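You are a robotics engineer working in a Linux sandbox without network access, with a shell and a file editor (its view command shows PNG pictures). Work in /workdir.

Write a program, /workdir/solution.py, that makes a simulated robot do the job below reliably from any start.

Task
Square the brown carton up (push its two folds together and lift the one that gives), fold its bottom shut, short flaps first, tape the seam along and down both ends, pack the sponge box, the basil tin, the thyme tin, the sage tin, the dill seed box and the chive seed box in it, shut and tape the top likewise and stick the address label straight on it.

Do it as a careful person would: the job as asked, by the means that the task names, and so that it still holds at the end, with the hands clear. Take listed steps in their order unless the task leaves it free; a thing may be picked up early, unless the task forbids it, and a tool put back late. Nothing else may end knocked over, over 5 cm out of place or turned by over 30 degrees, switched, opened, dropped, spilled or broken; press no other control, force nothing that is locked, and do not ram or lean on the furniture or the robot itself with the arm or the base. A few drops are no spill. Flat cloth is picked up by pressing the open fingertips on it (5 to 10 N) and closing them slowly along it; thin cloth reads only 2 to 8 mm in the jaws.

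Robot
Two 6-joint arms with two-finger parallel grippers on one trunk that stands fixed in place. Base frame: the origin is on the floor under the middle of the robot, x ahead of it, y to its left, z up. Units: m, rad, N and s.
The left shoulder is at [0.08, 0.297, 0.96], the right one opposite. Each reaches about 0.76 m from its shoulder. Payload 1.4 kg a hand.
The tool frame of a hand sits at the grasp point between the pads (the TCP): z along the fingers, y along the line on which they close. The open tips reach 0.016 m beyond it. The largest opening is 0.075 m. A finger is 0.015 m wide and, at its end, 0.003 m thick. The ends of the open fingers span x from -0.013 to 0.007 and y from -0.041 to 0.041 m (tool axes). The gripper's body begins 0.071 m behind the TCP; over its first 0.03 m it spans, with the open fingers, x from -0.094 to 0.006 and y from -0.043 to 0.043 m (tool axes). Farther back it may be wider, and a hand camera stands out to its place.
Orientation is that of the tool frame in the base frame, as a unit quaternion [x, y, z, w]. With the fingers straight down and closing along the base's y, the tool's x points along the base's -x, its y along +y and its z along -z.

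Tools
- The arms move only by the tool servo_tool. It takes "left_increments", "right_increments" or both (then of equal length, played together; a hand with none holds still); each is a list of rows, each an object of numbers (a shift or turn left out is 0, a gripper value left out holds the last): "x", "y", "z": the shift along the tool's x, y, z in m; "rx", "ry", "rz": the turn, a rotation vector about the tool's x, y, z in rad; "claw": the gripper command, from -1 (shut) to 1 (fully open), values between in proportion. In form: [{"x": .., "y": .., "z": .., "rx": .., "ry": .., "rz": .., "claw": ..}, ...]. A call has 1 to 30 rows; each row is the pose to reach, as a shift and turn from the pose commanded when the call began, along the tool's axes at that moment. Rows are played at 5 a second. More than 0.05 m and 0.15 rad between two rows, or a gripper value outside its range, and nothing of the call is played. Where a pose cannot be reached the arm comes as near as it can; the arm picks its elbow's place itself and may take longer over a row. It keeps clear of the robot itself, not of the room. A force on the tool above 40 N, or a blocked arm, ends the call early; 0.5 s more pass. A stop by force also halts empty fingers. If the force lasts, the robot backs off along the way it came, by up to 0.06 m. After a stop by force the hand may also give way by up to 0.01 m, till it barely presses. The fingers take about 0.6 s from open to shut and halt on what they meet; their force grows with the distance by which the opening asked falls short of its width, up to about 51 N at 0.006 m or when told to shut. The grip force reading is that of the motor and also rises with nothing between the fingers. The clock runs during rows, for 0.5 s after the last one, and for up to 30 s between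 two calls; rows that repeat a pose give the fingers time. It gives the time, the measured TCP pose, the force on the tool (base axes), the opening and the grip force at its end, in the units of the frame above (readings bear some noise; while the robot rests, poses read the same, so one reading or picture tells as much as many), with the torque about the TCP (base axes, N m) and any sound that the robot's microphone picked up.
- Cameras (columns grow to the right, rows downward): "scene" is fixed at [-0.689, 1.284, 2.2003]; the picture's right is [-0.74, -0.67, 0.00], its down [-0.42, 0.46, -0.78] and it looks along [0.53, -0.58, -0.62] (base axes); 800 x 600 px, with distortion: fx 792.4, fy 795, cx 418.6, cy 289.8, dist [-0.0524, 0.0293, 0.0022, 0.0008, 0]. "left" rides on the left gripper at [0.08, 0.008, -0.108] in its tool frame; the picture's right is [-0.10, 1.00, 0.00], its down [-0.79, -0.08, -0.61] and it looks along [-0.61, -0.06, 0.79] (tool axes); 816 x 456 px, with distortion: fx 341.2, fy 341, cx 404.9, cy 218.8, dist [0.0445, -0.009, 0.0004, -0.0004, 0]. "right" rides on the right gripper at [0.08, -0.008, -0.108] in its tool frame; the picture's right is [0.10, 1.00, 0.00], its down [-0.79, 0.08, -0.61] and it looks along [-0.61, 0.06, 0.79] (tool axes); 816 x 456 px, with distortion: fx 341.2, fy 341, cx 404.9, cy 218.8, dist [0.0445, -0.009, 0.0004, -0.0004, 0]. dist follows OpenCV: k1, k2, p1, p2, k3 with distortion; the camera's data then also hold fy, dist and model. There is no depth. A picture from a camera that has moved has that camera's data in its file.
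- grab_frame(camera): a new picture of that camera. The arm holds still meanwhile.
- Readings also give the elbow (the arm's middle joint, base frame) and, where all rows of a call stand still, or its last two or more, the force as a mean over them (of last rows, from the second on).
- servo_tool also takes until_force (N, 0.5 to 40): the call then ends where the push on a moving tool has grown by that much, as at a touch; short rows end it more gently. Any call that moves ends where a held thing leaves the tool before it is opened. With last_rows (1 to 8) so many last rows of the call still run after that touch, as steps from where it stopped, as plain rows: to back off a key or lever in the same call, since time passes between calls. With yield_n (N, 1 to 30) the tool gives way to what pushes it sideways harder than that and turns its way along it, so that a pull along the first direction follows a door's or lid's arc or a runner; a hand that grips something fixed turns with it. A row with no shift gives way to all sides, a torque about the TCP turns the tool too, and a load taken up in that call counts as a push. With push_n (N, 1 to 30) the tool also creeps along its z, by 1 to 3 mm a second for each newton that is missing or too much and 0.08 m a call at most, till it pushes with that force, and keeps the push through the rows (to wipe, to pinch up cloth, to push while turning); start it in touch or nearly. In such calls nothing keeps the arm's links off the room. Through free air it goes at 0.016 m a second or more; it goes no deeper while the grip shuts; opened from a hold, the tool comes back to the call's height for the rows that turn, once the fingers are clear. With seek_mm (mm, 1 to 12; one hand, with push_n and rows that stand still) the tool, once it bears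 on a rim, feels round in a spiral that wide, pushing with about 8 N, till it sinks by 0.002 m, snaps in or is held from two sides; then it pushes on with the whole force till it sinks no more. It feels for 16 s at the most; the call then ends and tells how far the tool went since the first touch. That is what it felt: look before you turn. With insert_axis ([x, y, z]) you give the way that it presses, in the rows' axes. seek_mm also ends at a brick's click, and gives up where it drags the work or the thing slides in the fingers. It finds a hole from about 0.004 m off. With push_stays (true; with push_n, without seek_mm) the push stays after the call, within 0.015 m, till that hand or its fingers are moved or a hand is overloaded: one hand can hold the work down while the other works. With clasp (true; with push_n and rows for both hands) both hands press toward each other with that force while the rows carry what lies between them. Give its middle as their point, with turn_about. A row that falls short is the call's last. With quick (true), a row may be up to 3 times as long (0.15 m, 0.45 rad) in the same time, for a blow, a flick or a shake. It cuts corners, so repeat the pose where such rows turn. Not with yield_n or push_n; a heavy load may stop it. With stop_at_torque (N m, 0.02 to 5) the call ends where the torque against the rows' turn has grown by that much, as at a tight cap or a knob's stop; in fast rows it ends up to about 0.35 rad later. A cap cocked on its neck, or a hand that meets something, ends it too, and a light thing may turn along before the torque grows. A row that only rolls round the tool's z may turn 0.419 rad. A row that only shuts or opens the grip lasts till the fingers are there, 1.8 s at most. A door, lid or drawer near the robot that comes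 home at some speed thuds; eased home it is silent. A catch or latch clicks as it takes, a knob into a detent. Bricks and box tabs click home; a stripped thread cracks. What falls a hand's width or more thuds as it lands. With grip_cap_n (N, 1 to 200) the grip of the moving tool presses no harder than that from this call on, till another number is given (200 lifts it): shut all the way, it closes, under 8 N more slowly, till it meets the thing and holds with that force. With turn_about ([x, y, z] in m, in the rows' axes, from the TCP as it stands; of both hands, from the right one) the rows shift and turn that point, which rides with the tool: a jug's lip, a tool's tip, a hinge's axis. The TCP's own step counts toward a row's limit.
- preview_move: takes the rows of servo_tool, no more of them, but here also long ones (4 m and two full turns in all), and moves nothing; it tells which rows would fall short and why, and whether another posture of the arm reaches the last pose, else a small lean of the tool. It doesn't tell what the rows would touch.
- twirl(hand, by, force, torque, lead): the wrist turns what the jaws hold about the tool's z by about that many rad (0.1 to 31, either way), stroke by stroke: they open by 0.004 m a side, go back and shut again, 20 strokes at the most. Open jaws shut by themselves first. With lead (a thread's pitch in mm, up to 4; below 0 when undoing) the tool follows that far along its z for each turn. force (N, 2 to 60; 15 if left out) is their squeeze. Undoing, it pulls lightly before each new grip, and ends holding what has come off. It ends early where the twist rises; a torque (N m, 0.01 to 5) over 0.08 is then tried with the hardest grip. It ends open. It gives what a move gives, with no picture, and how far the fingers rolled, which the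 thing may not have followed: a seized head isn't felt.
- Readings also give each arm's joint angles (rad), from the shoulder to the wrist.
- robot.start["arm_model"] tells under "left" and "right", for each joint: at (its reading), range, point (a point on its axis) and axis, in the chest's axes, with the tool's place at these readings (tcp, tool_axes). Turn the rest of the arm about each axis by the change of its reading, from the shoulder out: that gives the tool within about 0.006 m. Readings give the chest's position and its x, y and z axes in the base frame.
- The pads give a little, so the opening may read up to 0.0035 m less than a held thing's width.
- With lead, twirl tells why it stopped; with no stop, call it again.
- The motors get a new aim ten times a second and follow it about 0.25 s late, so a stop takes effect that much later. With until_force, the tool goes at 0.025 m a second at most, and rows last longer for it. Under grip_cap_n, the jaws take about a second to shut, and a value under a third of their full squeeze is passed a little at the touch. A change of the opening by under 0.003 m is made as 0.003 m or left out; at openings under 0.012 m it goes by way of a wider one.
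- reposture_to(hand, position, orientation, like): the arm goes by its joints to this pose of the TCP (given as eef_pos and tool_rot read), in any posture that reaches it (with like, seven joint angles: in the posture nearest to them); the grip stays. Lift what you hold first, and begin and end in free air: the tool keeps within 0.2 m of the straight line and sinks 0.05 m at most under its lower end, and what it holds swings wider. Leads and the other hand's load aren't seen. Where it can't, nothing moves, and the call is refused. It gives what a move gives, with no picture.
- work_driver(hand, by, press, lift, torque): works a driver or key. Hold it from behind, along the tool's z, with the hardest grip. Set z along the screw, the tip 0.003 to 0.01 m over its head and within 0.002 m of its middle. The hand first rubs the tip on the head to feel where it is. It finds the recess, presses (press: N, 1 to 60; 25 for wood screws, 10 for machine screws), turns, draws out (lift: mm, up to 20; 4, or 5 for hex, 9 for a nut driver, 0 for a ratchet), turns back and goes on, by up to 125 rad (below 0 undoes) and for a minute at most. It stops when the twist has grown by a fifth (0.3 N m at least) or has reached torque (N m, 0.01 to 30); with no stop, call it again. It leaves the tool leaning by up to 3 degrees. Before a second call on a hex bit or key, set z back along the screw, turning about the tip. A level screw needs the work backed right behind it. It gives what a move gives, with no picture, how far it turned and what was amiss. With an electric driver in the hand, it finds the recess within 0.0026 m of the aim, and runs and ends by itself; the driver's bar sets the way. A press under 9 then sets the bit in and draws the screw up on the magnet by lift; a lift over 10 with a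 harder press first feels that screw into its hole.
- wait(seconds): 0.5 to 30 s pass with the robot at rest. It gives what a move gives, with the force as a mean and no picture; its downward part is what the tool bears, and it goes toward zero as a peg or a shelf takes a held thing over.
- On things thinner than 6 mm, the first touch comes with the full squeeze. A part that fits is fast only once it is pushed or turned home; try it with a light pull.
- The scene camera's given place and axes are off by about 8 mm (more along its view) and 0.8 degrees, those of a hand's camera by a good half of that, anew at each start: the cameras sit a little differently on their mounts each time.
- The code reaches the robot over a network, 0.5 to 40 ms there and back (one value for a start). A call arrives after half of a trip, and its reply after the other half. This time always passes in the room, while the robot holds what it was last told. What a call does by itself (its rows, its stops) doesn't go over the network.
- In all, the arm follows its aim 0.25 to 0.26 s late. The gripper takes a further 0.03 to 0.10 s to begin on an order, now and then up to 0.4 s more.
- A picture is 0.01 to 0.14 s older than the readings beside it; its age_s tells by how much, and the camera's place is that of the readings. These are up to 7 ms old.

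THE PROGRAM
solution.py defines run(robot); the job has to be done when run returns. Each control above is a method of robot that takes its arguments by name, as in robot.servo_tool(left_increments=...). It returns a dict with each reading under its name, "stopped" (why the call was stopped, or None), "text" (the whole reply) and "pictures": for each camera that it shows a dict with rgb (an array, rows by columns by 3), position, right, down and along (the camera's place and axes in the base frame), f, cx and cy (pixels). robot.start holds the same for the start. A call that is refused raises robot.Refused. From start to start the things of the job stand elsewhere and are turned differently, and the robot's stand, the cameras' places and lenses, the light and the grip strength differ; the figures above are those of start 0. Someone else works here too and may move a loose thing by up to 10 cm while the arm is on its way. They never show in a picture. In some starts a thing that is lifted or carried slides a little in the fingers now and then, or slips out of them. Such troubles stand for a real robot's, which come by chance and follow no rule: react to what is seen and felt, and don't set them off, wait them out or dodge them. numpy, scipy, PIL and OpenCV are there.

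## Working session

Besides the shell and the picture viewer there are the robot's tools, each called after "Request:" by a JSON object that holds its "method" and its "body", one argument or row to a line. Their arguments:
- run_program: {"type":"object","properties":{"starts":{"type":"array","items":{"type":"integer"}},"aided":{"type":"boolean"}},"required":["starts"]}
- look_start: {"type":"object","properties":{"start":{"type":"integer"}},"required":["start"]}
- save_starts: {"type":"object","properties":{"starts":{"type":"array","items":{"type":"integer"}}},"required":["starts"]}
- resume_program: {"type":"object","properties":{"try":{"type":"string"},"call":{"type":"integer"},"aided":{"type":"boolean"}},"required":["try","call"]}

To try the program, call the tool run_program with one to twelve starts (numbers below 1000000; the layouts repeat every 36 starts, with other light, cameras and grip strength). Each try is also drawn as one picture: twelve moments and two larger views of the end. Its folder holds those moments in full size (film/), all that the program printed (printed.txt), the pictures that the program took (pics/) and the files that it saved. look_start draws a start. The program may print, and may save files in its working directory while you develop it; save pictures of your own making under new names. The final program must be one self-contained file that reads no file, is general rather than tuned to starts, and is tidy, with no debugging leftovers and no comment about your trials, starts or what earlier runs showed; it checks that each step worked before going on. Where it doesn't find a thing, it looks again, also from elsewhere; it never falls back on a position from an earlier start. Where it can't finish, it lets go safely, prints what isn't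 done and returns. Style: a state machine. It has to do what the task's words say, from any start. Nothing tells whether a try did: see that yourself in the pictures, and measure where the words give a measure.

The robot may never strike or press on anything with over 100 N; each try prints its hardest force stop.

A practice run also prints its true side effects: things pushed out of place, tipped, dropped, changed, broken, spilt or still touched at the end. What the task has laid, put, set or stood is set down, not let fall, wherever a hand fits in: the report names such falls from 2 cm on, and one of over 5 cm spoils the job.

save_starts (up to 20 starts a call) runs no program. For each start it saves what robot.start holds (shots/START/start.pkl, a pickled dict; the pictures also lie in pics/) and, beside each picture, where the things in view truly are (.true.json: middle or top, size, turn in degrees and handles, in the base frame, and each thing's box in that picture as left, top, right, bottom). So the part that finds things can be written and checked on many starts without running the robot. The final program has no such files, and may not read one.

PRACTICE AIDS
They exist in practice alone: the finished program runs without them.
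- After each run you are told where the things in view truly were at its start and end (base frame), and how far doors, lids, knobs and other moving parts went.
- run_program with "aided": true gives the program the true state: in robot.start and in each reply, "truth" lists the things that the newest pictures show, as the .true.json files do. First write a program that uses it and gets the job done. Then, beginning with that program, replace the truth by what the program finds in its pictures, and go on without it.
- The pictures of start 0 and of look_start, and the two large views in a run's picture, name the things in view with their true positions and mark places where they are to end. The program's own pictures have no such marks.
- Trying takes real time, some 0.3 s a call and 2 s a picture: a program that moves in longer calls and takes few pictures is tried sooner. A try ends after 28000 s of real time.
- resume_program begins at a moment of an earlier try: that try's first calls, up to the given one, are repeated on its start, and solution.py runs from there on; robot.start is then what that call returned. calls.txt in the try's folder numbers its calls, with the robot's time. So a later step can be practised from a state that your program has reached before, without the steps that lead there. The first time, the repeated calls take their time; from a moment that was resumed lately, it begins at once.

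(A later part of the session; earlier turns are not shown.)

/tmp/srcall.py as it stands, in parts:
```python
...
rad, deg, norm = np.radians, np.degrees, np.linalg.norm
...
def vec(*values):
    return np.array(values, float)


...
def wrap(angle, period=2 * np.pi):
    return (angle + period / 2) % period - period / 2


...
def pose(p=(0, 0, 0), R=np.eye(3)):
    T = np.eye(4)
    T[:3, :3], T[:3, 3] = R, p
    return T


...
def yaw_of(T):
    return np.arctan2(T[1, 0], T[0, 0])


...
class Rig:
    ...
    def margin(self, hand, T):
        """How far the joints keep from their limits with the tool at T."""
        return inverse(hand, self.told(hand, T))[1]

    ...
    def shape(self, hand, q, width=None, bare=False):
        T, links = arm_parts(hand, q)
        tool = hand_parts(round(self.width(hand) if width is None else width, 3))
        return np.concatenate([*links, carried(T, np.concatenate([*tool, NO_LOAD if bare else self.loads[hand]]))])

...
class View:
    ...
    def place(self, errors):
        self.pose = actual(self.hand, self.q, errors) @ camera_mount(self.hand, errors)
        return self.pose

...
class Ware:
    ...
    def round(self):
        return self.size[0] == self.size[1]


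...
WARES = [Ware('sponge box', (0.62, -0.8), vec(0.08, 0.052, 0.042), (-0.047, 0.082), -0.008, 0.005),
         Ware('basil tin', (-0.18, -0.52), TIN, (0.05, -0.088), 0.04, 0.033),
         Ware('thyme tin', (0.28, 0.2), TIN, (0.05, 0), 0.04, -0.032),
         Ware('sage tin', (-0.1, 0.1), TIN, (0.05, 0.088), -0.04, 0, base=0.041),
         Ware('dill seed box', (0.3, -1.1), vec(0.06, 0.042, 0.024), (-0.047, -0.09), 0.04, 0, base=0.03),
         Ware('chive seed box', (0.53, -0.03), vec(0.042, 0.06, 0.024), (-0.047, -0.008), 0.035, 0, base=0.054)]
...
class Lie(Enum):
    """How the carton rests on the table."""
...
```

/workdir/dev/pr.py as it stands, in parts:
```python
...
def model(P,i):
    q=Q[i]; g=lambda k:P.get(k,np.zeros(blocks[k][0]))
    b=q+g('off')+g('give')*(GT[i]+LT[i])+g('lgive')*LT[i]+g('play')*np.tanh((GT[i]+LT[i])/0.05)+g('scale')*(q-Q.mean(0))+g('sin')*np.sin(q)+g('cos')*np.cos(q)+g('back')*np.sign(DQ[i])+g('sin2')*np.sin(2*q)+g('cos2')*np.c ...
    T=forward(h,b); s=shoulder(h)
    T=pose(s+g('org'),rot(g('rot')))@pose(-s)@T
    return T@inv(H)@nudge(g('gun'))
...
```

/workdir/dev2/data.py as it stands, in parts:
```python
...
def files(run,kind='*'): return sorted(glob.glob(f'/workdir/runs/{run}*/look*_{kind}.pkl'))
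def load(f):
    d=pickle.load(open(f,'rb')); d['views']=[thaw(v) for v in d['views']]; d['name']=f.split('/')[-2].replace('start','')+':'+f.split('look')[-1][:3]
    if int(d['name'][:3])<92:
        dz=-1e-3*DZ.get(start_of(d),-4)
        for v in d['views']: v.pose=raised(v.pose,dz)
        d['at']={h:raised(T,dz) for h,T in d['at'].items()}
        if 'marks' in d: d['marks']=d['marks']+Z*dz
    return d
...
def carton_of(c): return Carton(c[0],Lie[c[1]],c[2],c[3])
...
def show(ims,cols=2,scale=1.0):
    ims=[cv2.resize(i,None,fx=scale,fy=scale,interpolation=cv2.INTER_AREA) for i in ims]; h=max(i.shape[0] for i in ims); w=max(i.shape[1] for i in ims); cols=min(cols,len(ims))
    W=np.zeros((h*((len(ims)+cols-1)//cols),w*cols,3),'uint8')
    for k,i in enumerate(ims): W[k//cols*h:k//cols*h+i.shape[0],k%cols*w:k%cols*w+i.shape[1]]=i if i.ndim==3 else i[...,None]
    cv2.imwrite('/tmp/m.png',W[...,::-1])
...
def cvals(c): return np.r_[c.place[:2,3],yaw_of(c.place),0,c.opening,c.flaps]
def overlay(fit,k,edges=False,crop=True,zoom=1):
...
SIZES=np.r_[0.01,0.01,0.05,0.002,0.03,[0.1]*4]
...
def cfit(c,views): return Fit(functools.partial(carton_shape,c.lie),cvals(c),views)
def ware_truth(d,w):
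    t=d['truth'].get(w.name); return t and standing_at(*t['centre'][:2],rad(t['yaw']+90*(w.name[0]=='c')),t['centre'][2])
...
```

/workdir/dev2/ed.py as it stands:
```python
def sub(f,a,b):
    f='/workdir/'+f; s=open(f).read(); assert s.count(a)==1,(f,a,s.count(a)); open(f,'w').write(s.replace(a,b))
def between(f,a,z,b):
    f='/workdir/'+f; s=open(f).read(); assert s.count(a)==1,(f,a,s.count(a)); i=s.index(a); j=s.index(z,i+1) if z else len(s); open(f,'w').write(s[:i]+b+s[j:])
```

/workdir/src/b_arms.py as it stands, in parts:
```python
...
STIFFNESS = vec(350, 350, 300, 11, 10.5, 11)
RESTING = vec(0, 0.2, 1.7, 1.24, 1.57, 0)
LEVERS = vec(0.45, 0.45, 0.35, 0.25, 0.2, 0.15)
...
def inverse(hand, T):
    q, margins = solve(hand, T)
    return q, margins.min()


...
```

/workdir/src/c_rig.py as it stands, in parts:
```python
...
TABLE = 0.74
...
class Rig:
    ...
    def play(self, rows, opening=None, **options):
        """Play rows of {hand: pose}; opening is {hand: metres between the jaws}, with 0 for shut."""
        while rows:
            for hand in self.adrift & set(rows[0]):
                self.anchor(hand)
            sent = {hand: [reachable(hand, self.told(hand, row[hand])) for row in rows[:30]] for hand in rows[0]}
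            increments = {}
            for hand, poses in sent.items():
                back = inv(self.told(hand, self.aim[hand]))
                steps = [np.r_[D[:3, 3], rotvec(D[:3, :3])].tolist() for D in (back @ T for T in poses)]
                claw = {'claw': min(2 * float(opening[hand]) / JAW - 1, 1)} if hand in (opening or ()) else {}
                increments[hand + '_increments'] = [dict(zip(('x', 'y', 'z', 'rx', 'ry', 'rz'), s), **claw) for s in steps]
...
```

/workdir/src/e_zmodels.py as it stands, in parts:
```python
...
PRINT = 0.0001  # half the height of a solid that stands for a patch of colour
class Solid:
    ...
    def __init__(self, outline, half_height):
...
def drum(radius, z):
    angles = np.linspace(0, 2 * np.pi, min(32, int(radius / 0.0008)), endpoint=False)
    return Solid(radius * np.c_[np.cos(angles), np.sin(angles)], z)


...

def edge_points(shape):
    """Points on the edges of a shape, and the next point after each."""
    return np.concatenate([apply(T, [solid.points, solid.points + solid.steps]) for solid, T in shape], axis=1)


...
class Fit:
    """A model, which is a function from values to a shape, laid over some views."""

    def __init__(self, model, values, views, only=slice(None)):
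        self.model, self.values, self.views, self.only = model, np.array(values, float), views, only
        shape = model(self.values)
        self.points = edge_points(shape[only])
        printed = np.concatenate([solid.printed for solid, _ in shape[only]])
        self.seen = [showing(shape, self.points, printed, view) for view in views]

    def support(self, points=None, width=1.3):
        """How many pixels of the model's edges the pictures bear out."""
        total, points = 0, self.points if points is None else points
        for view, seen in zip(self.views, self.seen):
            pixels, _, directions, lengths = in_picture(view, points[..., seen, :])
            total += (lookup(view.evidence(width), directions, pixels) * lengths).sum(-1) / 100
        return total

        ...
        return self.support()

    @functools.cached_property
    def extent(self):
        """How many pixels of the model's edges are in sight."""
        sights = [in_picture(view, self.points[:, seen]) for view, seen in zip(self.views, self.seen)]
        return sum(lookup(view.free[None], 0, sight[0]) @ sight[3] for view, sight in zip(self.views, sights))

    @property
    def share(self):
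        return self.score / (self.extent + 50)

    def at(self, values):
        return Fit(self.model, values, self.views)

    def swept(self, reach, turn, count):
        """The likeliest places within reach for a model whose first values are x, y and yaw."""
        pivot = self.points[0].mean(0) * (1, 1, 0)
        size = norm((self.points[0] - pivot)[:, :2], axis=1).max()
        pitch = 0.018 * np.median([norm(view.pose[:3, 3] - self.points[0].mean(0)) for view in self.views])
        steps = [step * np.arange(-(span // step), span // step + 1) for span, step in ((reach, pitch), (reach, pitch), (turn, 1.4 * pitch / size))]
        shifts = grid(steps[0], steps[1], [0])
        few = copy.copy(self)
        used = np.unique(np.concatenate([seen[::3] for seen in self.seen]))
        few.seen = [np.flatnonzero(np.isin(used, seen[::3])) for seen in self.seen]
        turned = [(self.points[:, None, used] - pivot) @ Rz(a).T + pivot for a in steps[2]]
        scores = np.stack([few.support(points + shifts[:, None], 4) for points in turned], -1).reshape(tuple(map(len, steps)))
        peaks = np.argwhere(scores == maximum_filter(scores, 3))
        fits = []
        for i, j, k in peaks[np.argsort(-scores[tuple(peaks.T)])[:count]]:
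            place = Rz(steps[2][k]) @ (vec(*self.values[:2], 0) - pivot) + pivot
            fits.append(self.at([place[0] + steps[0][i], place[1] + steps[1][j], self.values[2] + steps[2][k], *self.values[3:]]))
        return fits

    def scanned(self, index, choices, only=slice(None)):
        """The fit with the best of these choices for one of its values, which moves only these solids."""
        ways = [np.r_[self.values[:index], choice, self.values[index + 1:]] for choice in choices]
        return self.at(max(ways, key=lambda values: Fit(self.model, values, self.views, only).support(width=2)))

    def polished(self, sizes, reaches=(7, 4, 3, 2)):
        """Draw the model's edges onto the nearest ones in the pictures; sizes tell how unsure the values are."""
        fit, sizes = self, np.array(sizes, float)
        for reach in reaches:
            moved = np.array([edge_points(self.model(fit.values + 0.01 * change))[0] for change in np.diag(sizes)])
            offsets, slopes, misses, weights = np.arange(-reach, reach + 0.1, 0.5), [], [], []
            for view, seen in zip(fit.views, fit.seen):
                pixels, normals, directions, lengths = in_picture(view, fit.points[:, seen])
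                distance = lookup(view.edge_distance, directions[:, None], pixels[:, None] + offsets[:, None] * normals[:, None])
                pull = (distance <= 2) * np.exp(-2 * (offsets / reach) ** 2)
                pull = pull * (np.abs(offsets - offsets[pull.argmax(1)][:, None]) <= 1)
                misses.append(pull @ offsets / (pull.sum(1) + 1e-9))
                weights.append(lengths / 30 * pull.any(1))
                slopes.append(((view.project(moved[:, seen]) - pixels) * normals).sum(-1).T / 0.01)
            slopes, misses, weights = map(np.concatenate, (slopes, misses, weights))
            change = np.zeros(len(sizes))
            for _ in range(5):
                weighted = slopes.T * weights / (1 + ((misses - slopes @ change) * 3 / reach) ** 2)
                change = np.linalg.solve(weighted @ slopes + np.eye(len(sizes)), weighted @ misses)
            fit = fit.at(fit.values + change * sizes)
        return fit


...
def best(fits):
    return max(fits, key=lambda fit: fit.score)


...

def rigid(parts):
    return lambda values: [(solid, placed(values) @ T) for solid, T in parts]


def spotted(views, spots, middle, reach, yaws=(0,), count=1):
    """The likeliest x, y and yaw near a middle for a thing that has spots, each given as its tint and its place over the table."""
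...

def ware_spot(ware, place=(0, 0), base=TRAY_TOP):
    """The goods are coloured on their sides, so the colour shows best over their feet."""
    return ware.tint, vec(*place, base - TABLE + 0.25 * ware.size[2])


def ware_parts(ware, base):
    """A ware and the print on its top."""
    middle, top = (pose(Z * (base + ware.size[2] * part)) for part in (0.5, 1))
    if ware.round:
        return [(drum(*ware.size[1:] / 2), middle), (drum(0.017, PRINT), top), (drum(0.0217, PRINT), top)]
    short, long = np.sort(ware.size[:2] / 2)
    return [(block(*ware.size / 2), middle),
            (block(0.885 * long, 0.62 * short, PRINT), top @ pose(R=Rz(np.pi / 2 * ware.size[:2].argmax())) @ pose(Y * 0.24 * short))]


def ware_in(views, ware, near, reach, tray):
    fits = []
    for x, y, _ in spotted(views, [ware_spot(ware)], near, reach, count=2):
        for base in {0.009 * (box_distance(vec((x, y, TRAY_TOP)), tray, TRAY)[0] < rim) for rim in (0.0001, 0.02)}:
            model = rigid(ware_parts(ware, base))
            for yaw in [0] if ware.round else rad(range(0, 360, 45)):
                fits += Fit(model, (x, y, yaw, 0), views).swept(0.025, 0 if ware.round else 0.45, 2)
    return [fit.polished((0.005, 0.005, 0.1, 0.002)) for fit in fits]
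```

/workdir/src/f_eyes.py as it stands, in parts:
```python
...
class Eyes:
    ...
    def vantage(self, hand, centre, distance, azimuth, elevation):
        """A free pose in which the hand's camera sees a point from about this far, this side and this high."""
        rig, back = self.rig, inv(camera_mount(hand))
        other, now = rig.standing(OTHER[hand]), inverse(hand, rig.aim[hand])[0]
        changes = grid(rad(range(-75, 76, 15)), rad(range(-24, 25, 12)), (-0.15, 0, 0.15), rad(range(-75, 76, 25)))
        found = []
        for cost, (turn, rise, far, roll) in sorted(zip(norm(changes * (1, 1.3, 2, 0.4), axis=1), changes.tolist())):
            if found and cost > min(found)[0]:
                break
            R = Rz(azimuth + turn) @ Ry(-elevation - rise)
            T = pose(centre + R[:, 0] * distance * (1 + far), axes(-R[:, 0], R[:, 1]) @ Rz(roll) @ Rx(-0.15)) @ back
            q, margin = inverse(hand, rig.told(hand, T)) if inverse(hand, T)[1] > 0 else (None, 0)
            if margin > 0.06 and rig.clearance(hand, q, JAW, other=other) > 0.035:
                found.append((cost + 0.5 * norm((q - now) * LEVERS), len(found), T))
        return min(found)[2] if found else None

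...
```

```bash
cd /workdir; cat > /tmp/e.py <<'E'
from ed import *
sub('src/c_rig.py','''        while rows:
            for hand in self.adrift''','''        elbows = [[inverse(hand, T)[0][2] for T in (self.aim[hand], rows[-1][hand])] for hand in rows[0]]
        if any(min(ends) < STRETCHED and np.ptp(ends) > 0.05 for ends in elbows):
            rows = rows + rows[-1:] * 10
        while rows:
            for hand in self.adrift''')
sub('src/b_arms.py','''RESTING = vec(''','''STRETCHED = 0.72  # with its elbow bent less, an arm takes seconds to settle where its motors say it is
RESTING = vec(''')
sub('src/f_eyes.py','if margin > 0.06 and rig.clearance','if margin > 0.06 and q[2] > STRETCHED and rig.clearance')
between('src/e_zmodels.py','def ware_spot','def ware_parts','')
sub('src/e_zmodels.py','spotted(views, [ware_spot(ware)], near, reach, count=2)','spotted(views, [(ware.tint, Z * (0.009 + 0.7 * ware.size[2]))], near, reach, count=2)')
sub('src/e_zmodels.py','.swept(0.025, 0 if ware.round else 0.45, 2)','.swept(0.03, 0 if ware.round else 0.45, 3)')
E
dev2/py /tmp/e.py; cat > /tmp/a.py <<'E'
from data import *
ims=[]
for f in files('091','ware')+files('086','ware')+files('088','ware')+files('085','ware'):
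    d=load(f); w=[w for w in WARES if w.name==d['ware']][0]; T=ware_truth(d,w); t0=time.process_time()
    fs=sorted(ware_in(d['views'],w,d['guess'][:2,3],0.13,pose((*T[:2,3],TABLE+0.0045))),key=lambda f:-f.score)
    if not fs: print(d['name'],w.name,'none'); continue
    x=fs[0]; far=[g for g in fs if norm(g.values[:2]-x.values[:2])>0.01]
    if (norm(x.values[:2]-T[:2,3])>0.005 or x.share<0.33 or far and far[0].score>0.7*x.score) and d['views'][0].q[2]>0.7:
        print('\n',d['name'],w.name[:5],((x.values[:2]-T[:2,3])*1e3).round(1),0 if w.round else round(deg(wrap(x.values[2]-yaw_of(T),np.pi))),round(x.values[3]*1e3,1),'sh %.2f sc %.0f'%(x.share,x.score),'next %.2f %.0f'%(far[0].share,far[0].score) if far else '',round(time.process_time()-t0,1))
        ims.append(overlay(x,0,zoom=2))
    else: print('%.2f/%.2f'%(x.share,far[0].share if far else 0),end=' ')
show(ims[:24],6)
E
time dev2/py /tmp/a.py
```

```text
 091_18:033 spong [-8.4 -0.2] -1 -5.0 sh 0.48 sc 554 next 0.33 363 0.7
0.44/0.04 0.40/0.05 0.48/0.06 0.76/0.51 0.60/0.29 0.73/0.51 0.50/0.06 0.43/0.05 0.37/0.05 0.58/0.12 0.44/0.03 0.63/0.44 0.67/0.38 0.75/0.34 
 091_3:037 basil [0.1 0.4] 0 -4.6 sh 0.25 sc 304 next 0.02 32 0.2
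0.52/0.13 0.49/0.08 0.57/0.06 0.45/0.38 0.53/0.34 0.73/0.38 
 086_2:039 basil [ 0.9 -0.7] 0 2.5 sh 0.23 sc 307 next 0.03 32 0.2
0.36/0.11 
 086_2:043 sage  [0.5 1. ] 0 -5.5 sh 0.26 sc 370 next 0.05 82 0.2
0.61/0.41 0.63/0.32 0.69/0.38 
 086_5:040 spong [-1.   6.6] 0 -1.6 sh 0.53 sc 612 next 0.50 576 0.6
0.49/0.04 0.46/0.03 0.51/0.04 
 086_5:048 dill  [-3.9 -0.8] 0 -1.9 sh 0.60 sc 549 next 0.46 419 0.5
0.73/0.42 0.71/0.48 
 086_7:035 basil [-7.8 -0.4] 0 -2.9 sh 0.29 sc 362 next 0.04 56 0.2

 086_7:037 thyme [-5.4 -1. ] 0 3.4 sh 0.47 sc 635 next 0.15 209 0.2

 086_7:039 sage  [-5.5 -0.2] 0 5.3 sh 0.47 sc 641 next 0.07 90 0.1

 086_7:041 dill  [-5.7  1.8] 0 0.8 sh 0.67 sc 613 next 0.39 353 0.5
0.58/0.31 
 088_16:037 spong [-0.8 -4. ] 0 0.0 sh 0.43 sc 473 next 0.40 408 0.5

 088_16:038 spong [11.2 -2.1] 0 0.6 sh 0.51 sc 595 next 0.47 552 0.6
0.34/0.05 0.29/0.05 0.35/0.10 0.34/0.05 0.35/0.12 
 088_16:047 sage  [-1.9  0.2] 0 3.7 sh 0.29 sc 394 next 0.08 104 0.1
0.62/0.40 0.64/0.31 0.66/0.40 0.60/0.28 
 088_3:039 spong [-62.6   1.9] 89 -1.8 sh 0.23 sc 316 next 0.22 300 0.4
0.71/0.37 
 088_3:042 basil [-2.  -0.8] 0 0.2 sh 0.29 sc 301 next 0.08 105 0.1
0.39/0.01 0.54/0.15 0.43/0.13 088_3:048 sage tin none
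0.47/0.05 0.20/0.20 0.75/0.41 088_3:054 chive seed box none
0.51/0.24 0.75/0.35 0.48/0.05 0.55/0.06 0.50/0.09 
 085_0:012 dill  [-2.1 -0.9] 0 -0.9 sh 0.75 sc 686 next 0.47 483 0.6
0.60/0.32 
real	0m24.563s
user	0m23.543s
sys	0m0.545s
```

View /tmp/m.png

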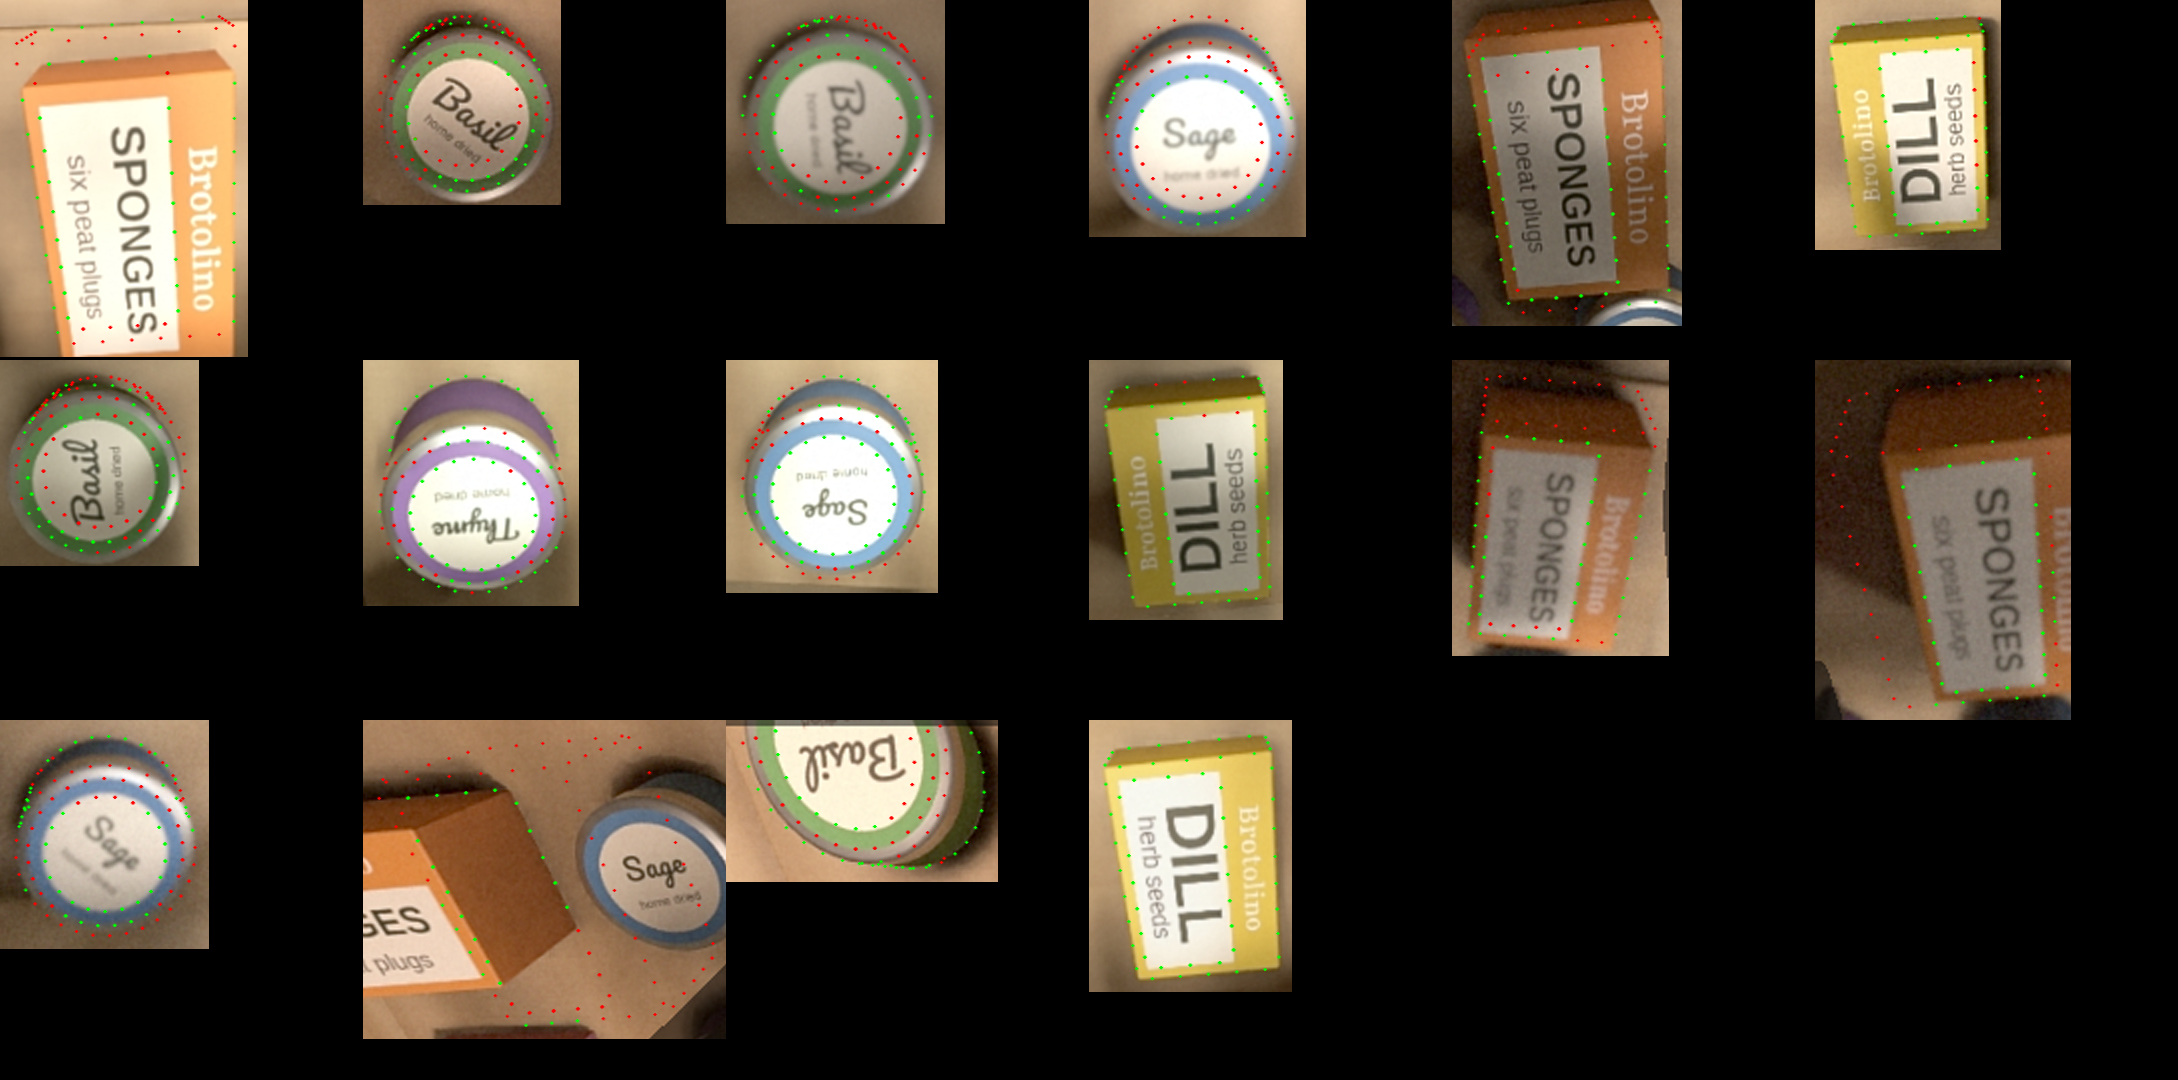

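```bash
cd /workdir; cat > /tmp/e.py <<'E'
from ed import *
sub('src/e_zmodels.py','def swept(self, reach, turn, count):','def swept(self, reach, turn, count, width=4):')
sub('src/e_zmodels.py','pitch = 0.018 * np.median','pitch = 0.0045 * width * np.median')
sub('src/e_zmodels.py','few.support(points + shifts[:, None], 4)','few.support(points + shifts[:, None], width)')
sub('src/e_zmodels.py','''        return fit


def placed''','''        return fit

    def refined(self, sizes):
        """Polish the fit, and see if it has not caught on edges that run close by the right ones."""
        fit = self.polished(sizes)
        return best([fit] + [other.polished(sizes, (3, 2, 2)) for other in fit.swept(0.014, 0, 2, width=1.3)])


def placed''')
sub('src/e_zmodels.py','return [fit.polished((0.005, 0.005, 0.1, 0.002)) for fit in fits]','''sizes = 0.005, 0.005, 0.1, 0.002
    return [fit.refined(sizes) for fit in sorted((fit.polished(sizes) for fit in fits), key=lambda fit: -fit.score)[:6]]''')
E
dev2/py /tmp/e.py; cat >> /tmp/a.py <<'E'
E
time dev2/py /tmp/a.py; cat > /tmp/b.py <<'E'
from data import *
fits=[]
for f in files('091','ware')+files('086','ware')+files('088','ware'):
    d=load(f); w=[w for w in WARES if w.name==d['ware']][0]; T=ware_truth(d,w)
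    if w.round and d['views'][0].q[2]>0.7:
        fs=ware_in(d['views'],w,d['guess'][:2,3],0.13,pose((*T[:2,3],TABLE+0.0045)))
        if fs: fits.append(best(fs))
def mk(p): return rigid([(drum(p[0],p[3]),pose(Z*(0.009+p[3]))),(drum(p[1],PRINT),pose(Z*0.041)),(drum(p[2],PRINT),pose(Z*0.041))])
p=np.array([0.025,0.017,0.0217,0.016])
for it in range(3):
    for i in range(4):
        def sc(x): q=p.copy(); q[i]=x; return sum(Fit(mk(q),f.values,f.views).score for f in fits)
        p[i]=max(p[i]+np.array([-3,-2,-1,0,1]if i in(0,3) else [-2,-1,0,1,2])*0.0004/(it+1),key=sc)
    fits=[Fit(mk(p),f.values,f.views).polished((0.005,0.005,0.1,0.002)) for f in fits]; print(p,np.mean([f.share for f in fits]),np.mean([f.values[3] for f in fits]))
E
dev2/py /tmp/b.py
```

```text
0.76/0.36 0.45/0.04 0.42/0.03 0.49/0.06 0.76/0.00 0.60/0.33 
 091_19:031 spong [-2.4  0.5] 0 -0.2 sh 0.73 sc 840 next 0.51 588 0.8
0.50/0.07 0.42/0.12 0.38/0.06 0.58/0.17 0.42/0.05 
 091_19:042 dill  [-1.2 -1.3] 0 -2.4 sh 0.63 sc 577 next 0.46 421 0.6
0.67/0.31 0.75/0.34 
 091_3:037 basil [-0.6  2.3] 0 -8.9 sh 0.30 sc 367 next 0.04 57 0.2
0.53/0.13 0.48/0.05 0.58/0.08 0.44/0.45 0.54/0.37 0.73/0.00 0.39/0.06 0.37/0.11 
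 086_2:043 sage  [4.6 4.5] 0 -8.5 sh 0.28 sc 393 next 0.06 85 0.3
0.61/0.42 0.63/0.35 0.69/0.00 0.72/0.50 0.50/0.05 0.46/0.03 0.51/0.06 
 086_5:048 dill  [-3.9 -0.8] 0 -2.0 sh 0.61 sc 554 next 0.46 419 0.6
0.73/0.00 0.71/0.48 
 086_7:035 basil [-3.7 -0.7] 0 -4.1 sh 0.31 sc 381 next 0.05 63 0.2

 086_7:037 thyme [-5.5 -0.9] 0 3.6 sh 0.47 sc 656 next 0.08 136 0.3
0.47/0.00 
 086_7:041 dill  [-5.6  1.8] 0 0.5 sh 0.67 sc 617  0.7
0.58/0.33 0.64/0.40 
 088_16:038 spong [-0.5  2. ] 0 0.4 sh 0.71 sc 830 next 0.51 594 0.7
0.35/0.04 0.31/0.05 0.34/0.07 0.35/0.04 0.35/0.06 
 088_16:047 sage  [-1.8  0.2] 0 4.0 sh 0.28 sc 379 next 0.09 121 0.2
0.62/0.40 0.64/0.00 0.66/0.00 0.60/0.37 
 088_3:039 spong [-62.2   2. ] 90 -2.4 sh 0.23 sc 315 next 0.23 312 0.4
0.72/0.48 
 088_3:042 basil [-2.2 -0.5] 0 -0.7 sh 0.29 sc 304 next 0.07 106 0.3
0.39/0.02 0.54/0.05 0.44/0.04 088_3:048 sage tin none
0.49/0.06 0.24/0.38 0.75/0.48 088_3:054 chive seed box none
0.50/0.36 0.75/0.34 0.49/0.05 0.55/0.07 0.51/0.11 
 085_0:012 dill  [-2.1 -0.9] 0 -0.8 sh 0.75 sc 687 next 0.47 485 0.6
0.60/0.00 [0.0246 0.0178 0.0217 0.0152] 0.4972131571858271 0.00045434522531401933
[0.0248 0.0178 0.0217 0.0154] 0.49932444623993455 0.00016346335220130957
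[0.0248 0.0178 0.0218 0.0151] 0.5002078972858417 7.530756800405876e-06
real	0m32.030s
user	0m30.967s
sys	0m0.413s
```

```bash
cd /workdir; cat > /tmp/e.py <<'E'
from ed import *
sub('src/e_zmodels.py','(drum(0.017, PRINT), top)','(drum(0.0178, PRINT), top)')
between('src/e_zmodels.py','    def scanned(','    def polished','''    def scanned(self, index, choices, margin):
        """The fit with one of its values changed to the best of some choices, if that is better by a margin."""
        def part(choice):
            return Fit(self.model, np.r_[self.values[:index], choice, self.values[index + 1:]], self.views)

        fit = max(map(part, choices), key=lambda fit: fit.support(width=2) - 0.2 * fit.extent)
        fit = best(map(part, fit.values[index] + np.linspace(-0.5, 0.5, 5) * (choices[1] - choices[0])))
        return fit if fit.merit > self.merit + margin else self

''')
sub('src/e_zmodels.py','''    def at(self, values):''','''    @property
    def merit(self):
        """Edges that the pictures should show and don't count against a fit."""
        return self.score - 0.17 * self.extent

    def at(self, values):''')
sub('src/e_zmodels.py','return max(fits, key=lambda fit: fit.score)','return max(fits, key=lambda fit: fit.merit)')
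sub('src/e_zmodels.py','key=lambda fit: -fit.score)[:6]','key=lambda fit: -fit.merit)[:6]')
sub('src/e_zmodels.py','def __init__(self, model, values, views, only=slice(None)):','def __init__(self, model, values, views):')
sub('src/e_zmodels.py','edge_points(shape[only])','edge_points(shape)')
sub('src/e_zmodels.py','for solid, _ in shape[only]])','for solid, _ in shape])')
sub('src/e_zmodels.py','''def rigid(parts):''','''def carton_fit(carton, views):
    values = np.r_[carton.place[:2, 3], yaw_of(carton.place), 0, carton.opening, carton.flaps]
    return Fit(functools.partial(carton_shape, carton.lie), values, views)


def carton_in(views, guesses, reach):
    """The best fit within reach of the guesses, with the flaps that stand free set as they are seen."""
    def sizes(fit):
        loose = fit.model.args[0] in (Lie.BOTTOM_UP, Lie.UPRIGHT)
        short = loose and fit.values[5::2].min() < rad(40)
        return np.r_[0.01, 0.01, 0.05, 0.002, 0.04, 1e-6 + 0.1 * vec(loose, short, loose, short)]

    fits = [fit for guess in guesses for fit in carton_fit(guess, views).swept(reach, 0.15 + 4 * reach, 4)]
    fit = best(fit.polished(sizes(fit)) for fit in fits)
    if fit.model.args[0] is Lie.TUBE:
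        fit = fit.scanned(4, rad(range(2, 130, 4)), 0)
    for flap in (0, 2, 1, 3) * (sizes(fit)[5] > 0.01):
        fit = fit.scanned(5 + flap, rad(range(-12, 105 if flap % 2 else 91, 6)), 15)
    return fit.refined(sizes(fit))


def rigid(parts):''')
E
dev2/py /tmp/e.py; cat > dev2/tc.py <<'E'
from data import *
fs=[f for r in ('091','088','086') for f in files(r,'carton')]; step=int(sys.argv[2]); out=[]
for f in fs[int(sys.argv[1])::step]:
    d=load(f); c=carton_of(d['carton']); t0=time.process_time(); gs=[carton_of(g) for g in d['guesses']]
    x=carton_in(d['views'],gs,0.04); lie=x.model.args[0]; e=x.values-cvals(c)
    tr=cfit(c,d['views']).polished(SIZES*np.r_[1,1,1,1,1,[1e-4]*4])
    out.append(dict(f=f,name=d['name'],lie=lie.name,true=c.lie.name,values=x.values,tv=cvals(c),share=x.share,merit=x.merit,extent=x.extent,tshare=tr.share,tmerit=tr.merit,guess=cvals(gs[0]),t=time.process_time()-t0))
    pickle.dump(out,open(f'/tmp/tc{sys.argv[1]}.pkl','wb'))
E
cat > dev2/tcs.py <<'E'
import pickle,glob,numpy as np,sys
np.set_printoptions(precision=2,suppress=True,linewidth=200); deg=np.degrees
R=sorted((r for f in glob.glob('/tmp/tc*.pkl') for r in pickle.load(open(f,'rb'))),key=lambda r:r['name']); print(len(R),'time',np.mean([r['t'] for r in R]))
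for lie in ('TUBE','BOTTOM_UP','ON_SIDE','UPRIGHT'):
    S=[r for r in R if r['true']==lie]
    if not S: continue
    E=np.array([(r['values']-r['tv'])*np.r_[1e3,1e3,57.3,1e3,[57.3]*5] for r in S]); print(lie,len(S),'med',np.median(E,0),'mad',np.median(np.abs(E-np.median(E,0)),0),'share',np.percentile([r['share'] for r in S],(0,10,50,90)))
    for r,e in zip(S,E):
        if r['lie']!=lie or np.hypot(*e[:2])>7 or abs(e[2])>2.5 or abs(e[4])>4 or np.abs(e[5:]).max()>7 or r['share']<0.33:
            print('  ',r['name'],r['lie'][:4],e[:5].round().astype(int),deg(r['values'][5:]).round().astype(int),deg(r['tv'][4:]).round().astype(int),'g',deg(r['guess'][4:]).round().astype(int),'sh %.2f/%.2f m %.0f/%.0f'%(r['share'],r['tshare'],r['merit'],r['tmerit']))
E
rm -f /tmp/tc*.pkl; (timeout 560 dev2/py dev2/tc.py 0 4 & timeout 560 dev2/py dev2/tc.py 1 4; wait); python dev2/tcs.py
```

```text
0 time nanTraceback (most recent call last):
  File "/workdir/dev2/tc.py", line 5, in <module>
    x=carton_in(d['views'],gs,0.04); lie=x.model.args[0]; e=x.values-cvals(c)
  File "/tmp/srcall.py", line 1115, in carton_in
    fits = [fit for guess in guesses for fit in carton_fit(guess, views).swept(reach, 0.15 + 4 * reach, 4)]
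                                                ~~~~~~~~~~^^^^^^^^^^^^^^
  File "/tmp/srcall.py", line 1105, in carton_fit
    return Fit(functools.partial(carton_shape, carton.lie), values, views)
  File "/tmp/srcall.py", line 975, in __init__
    self.model, self.values, self.views, self.only = model, np.array(values, float), views, only
                                                                                            ^^^^
NameError: name 'only' is not defined
Traceback (most recent call last):
  File "/workdir/dev2/tc.py", line 5, in <module>
    x=carton_in(d['views'],gs,0.04); lie=x.model.args[0]; e=x.values-cvals(c)
  File "/tmp/srcall.py", line 1115, in carton_in
    fits = [fit for guess in guesses for fit in carton_fit(guess, views).swept(reach, 0.15 + 4 * reach, 4)]
                                                ~~~~~~~~~~^^^^^^^^^^^^^^
  File "/tmp/srcall.py", line 1105, in carton_fit
    return Fit(functools.partial(carton_shape, carton.lie), values, views)
  File "/tmp/srcall.py", line 975, in __init__
    self.model, self.values, self.views, self.only = model, np.array(values, float), views, only
                                                                                            ^^^^
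NameError: name 'only' is not defined
numpy/_core/fromnumeric.py:3860: RuntimeWarning: Mean of empty slice.
  return _methods._mean(a, axis=axis, dtype=dtype,
numpy/_core/_methods.py:144: RuntimeWarning: invalid value encountered in scalar divide
  ret = ret.dtype.type(ret / rcount)
```

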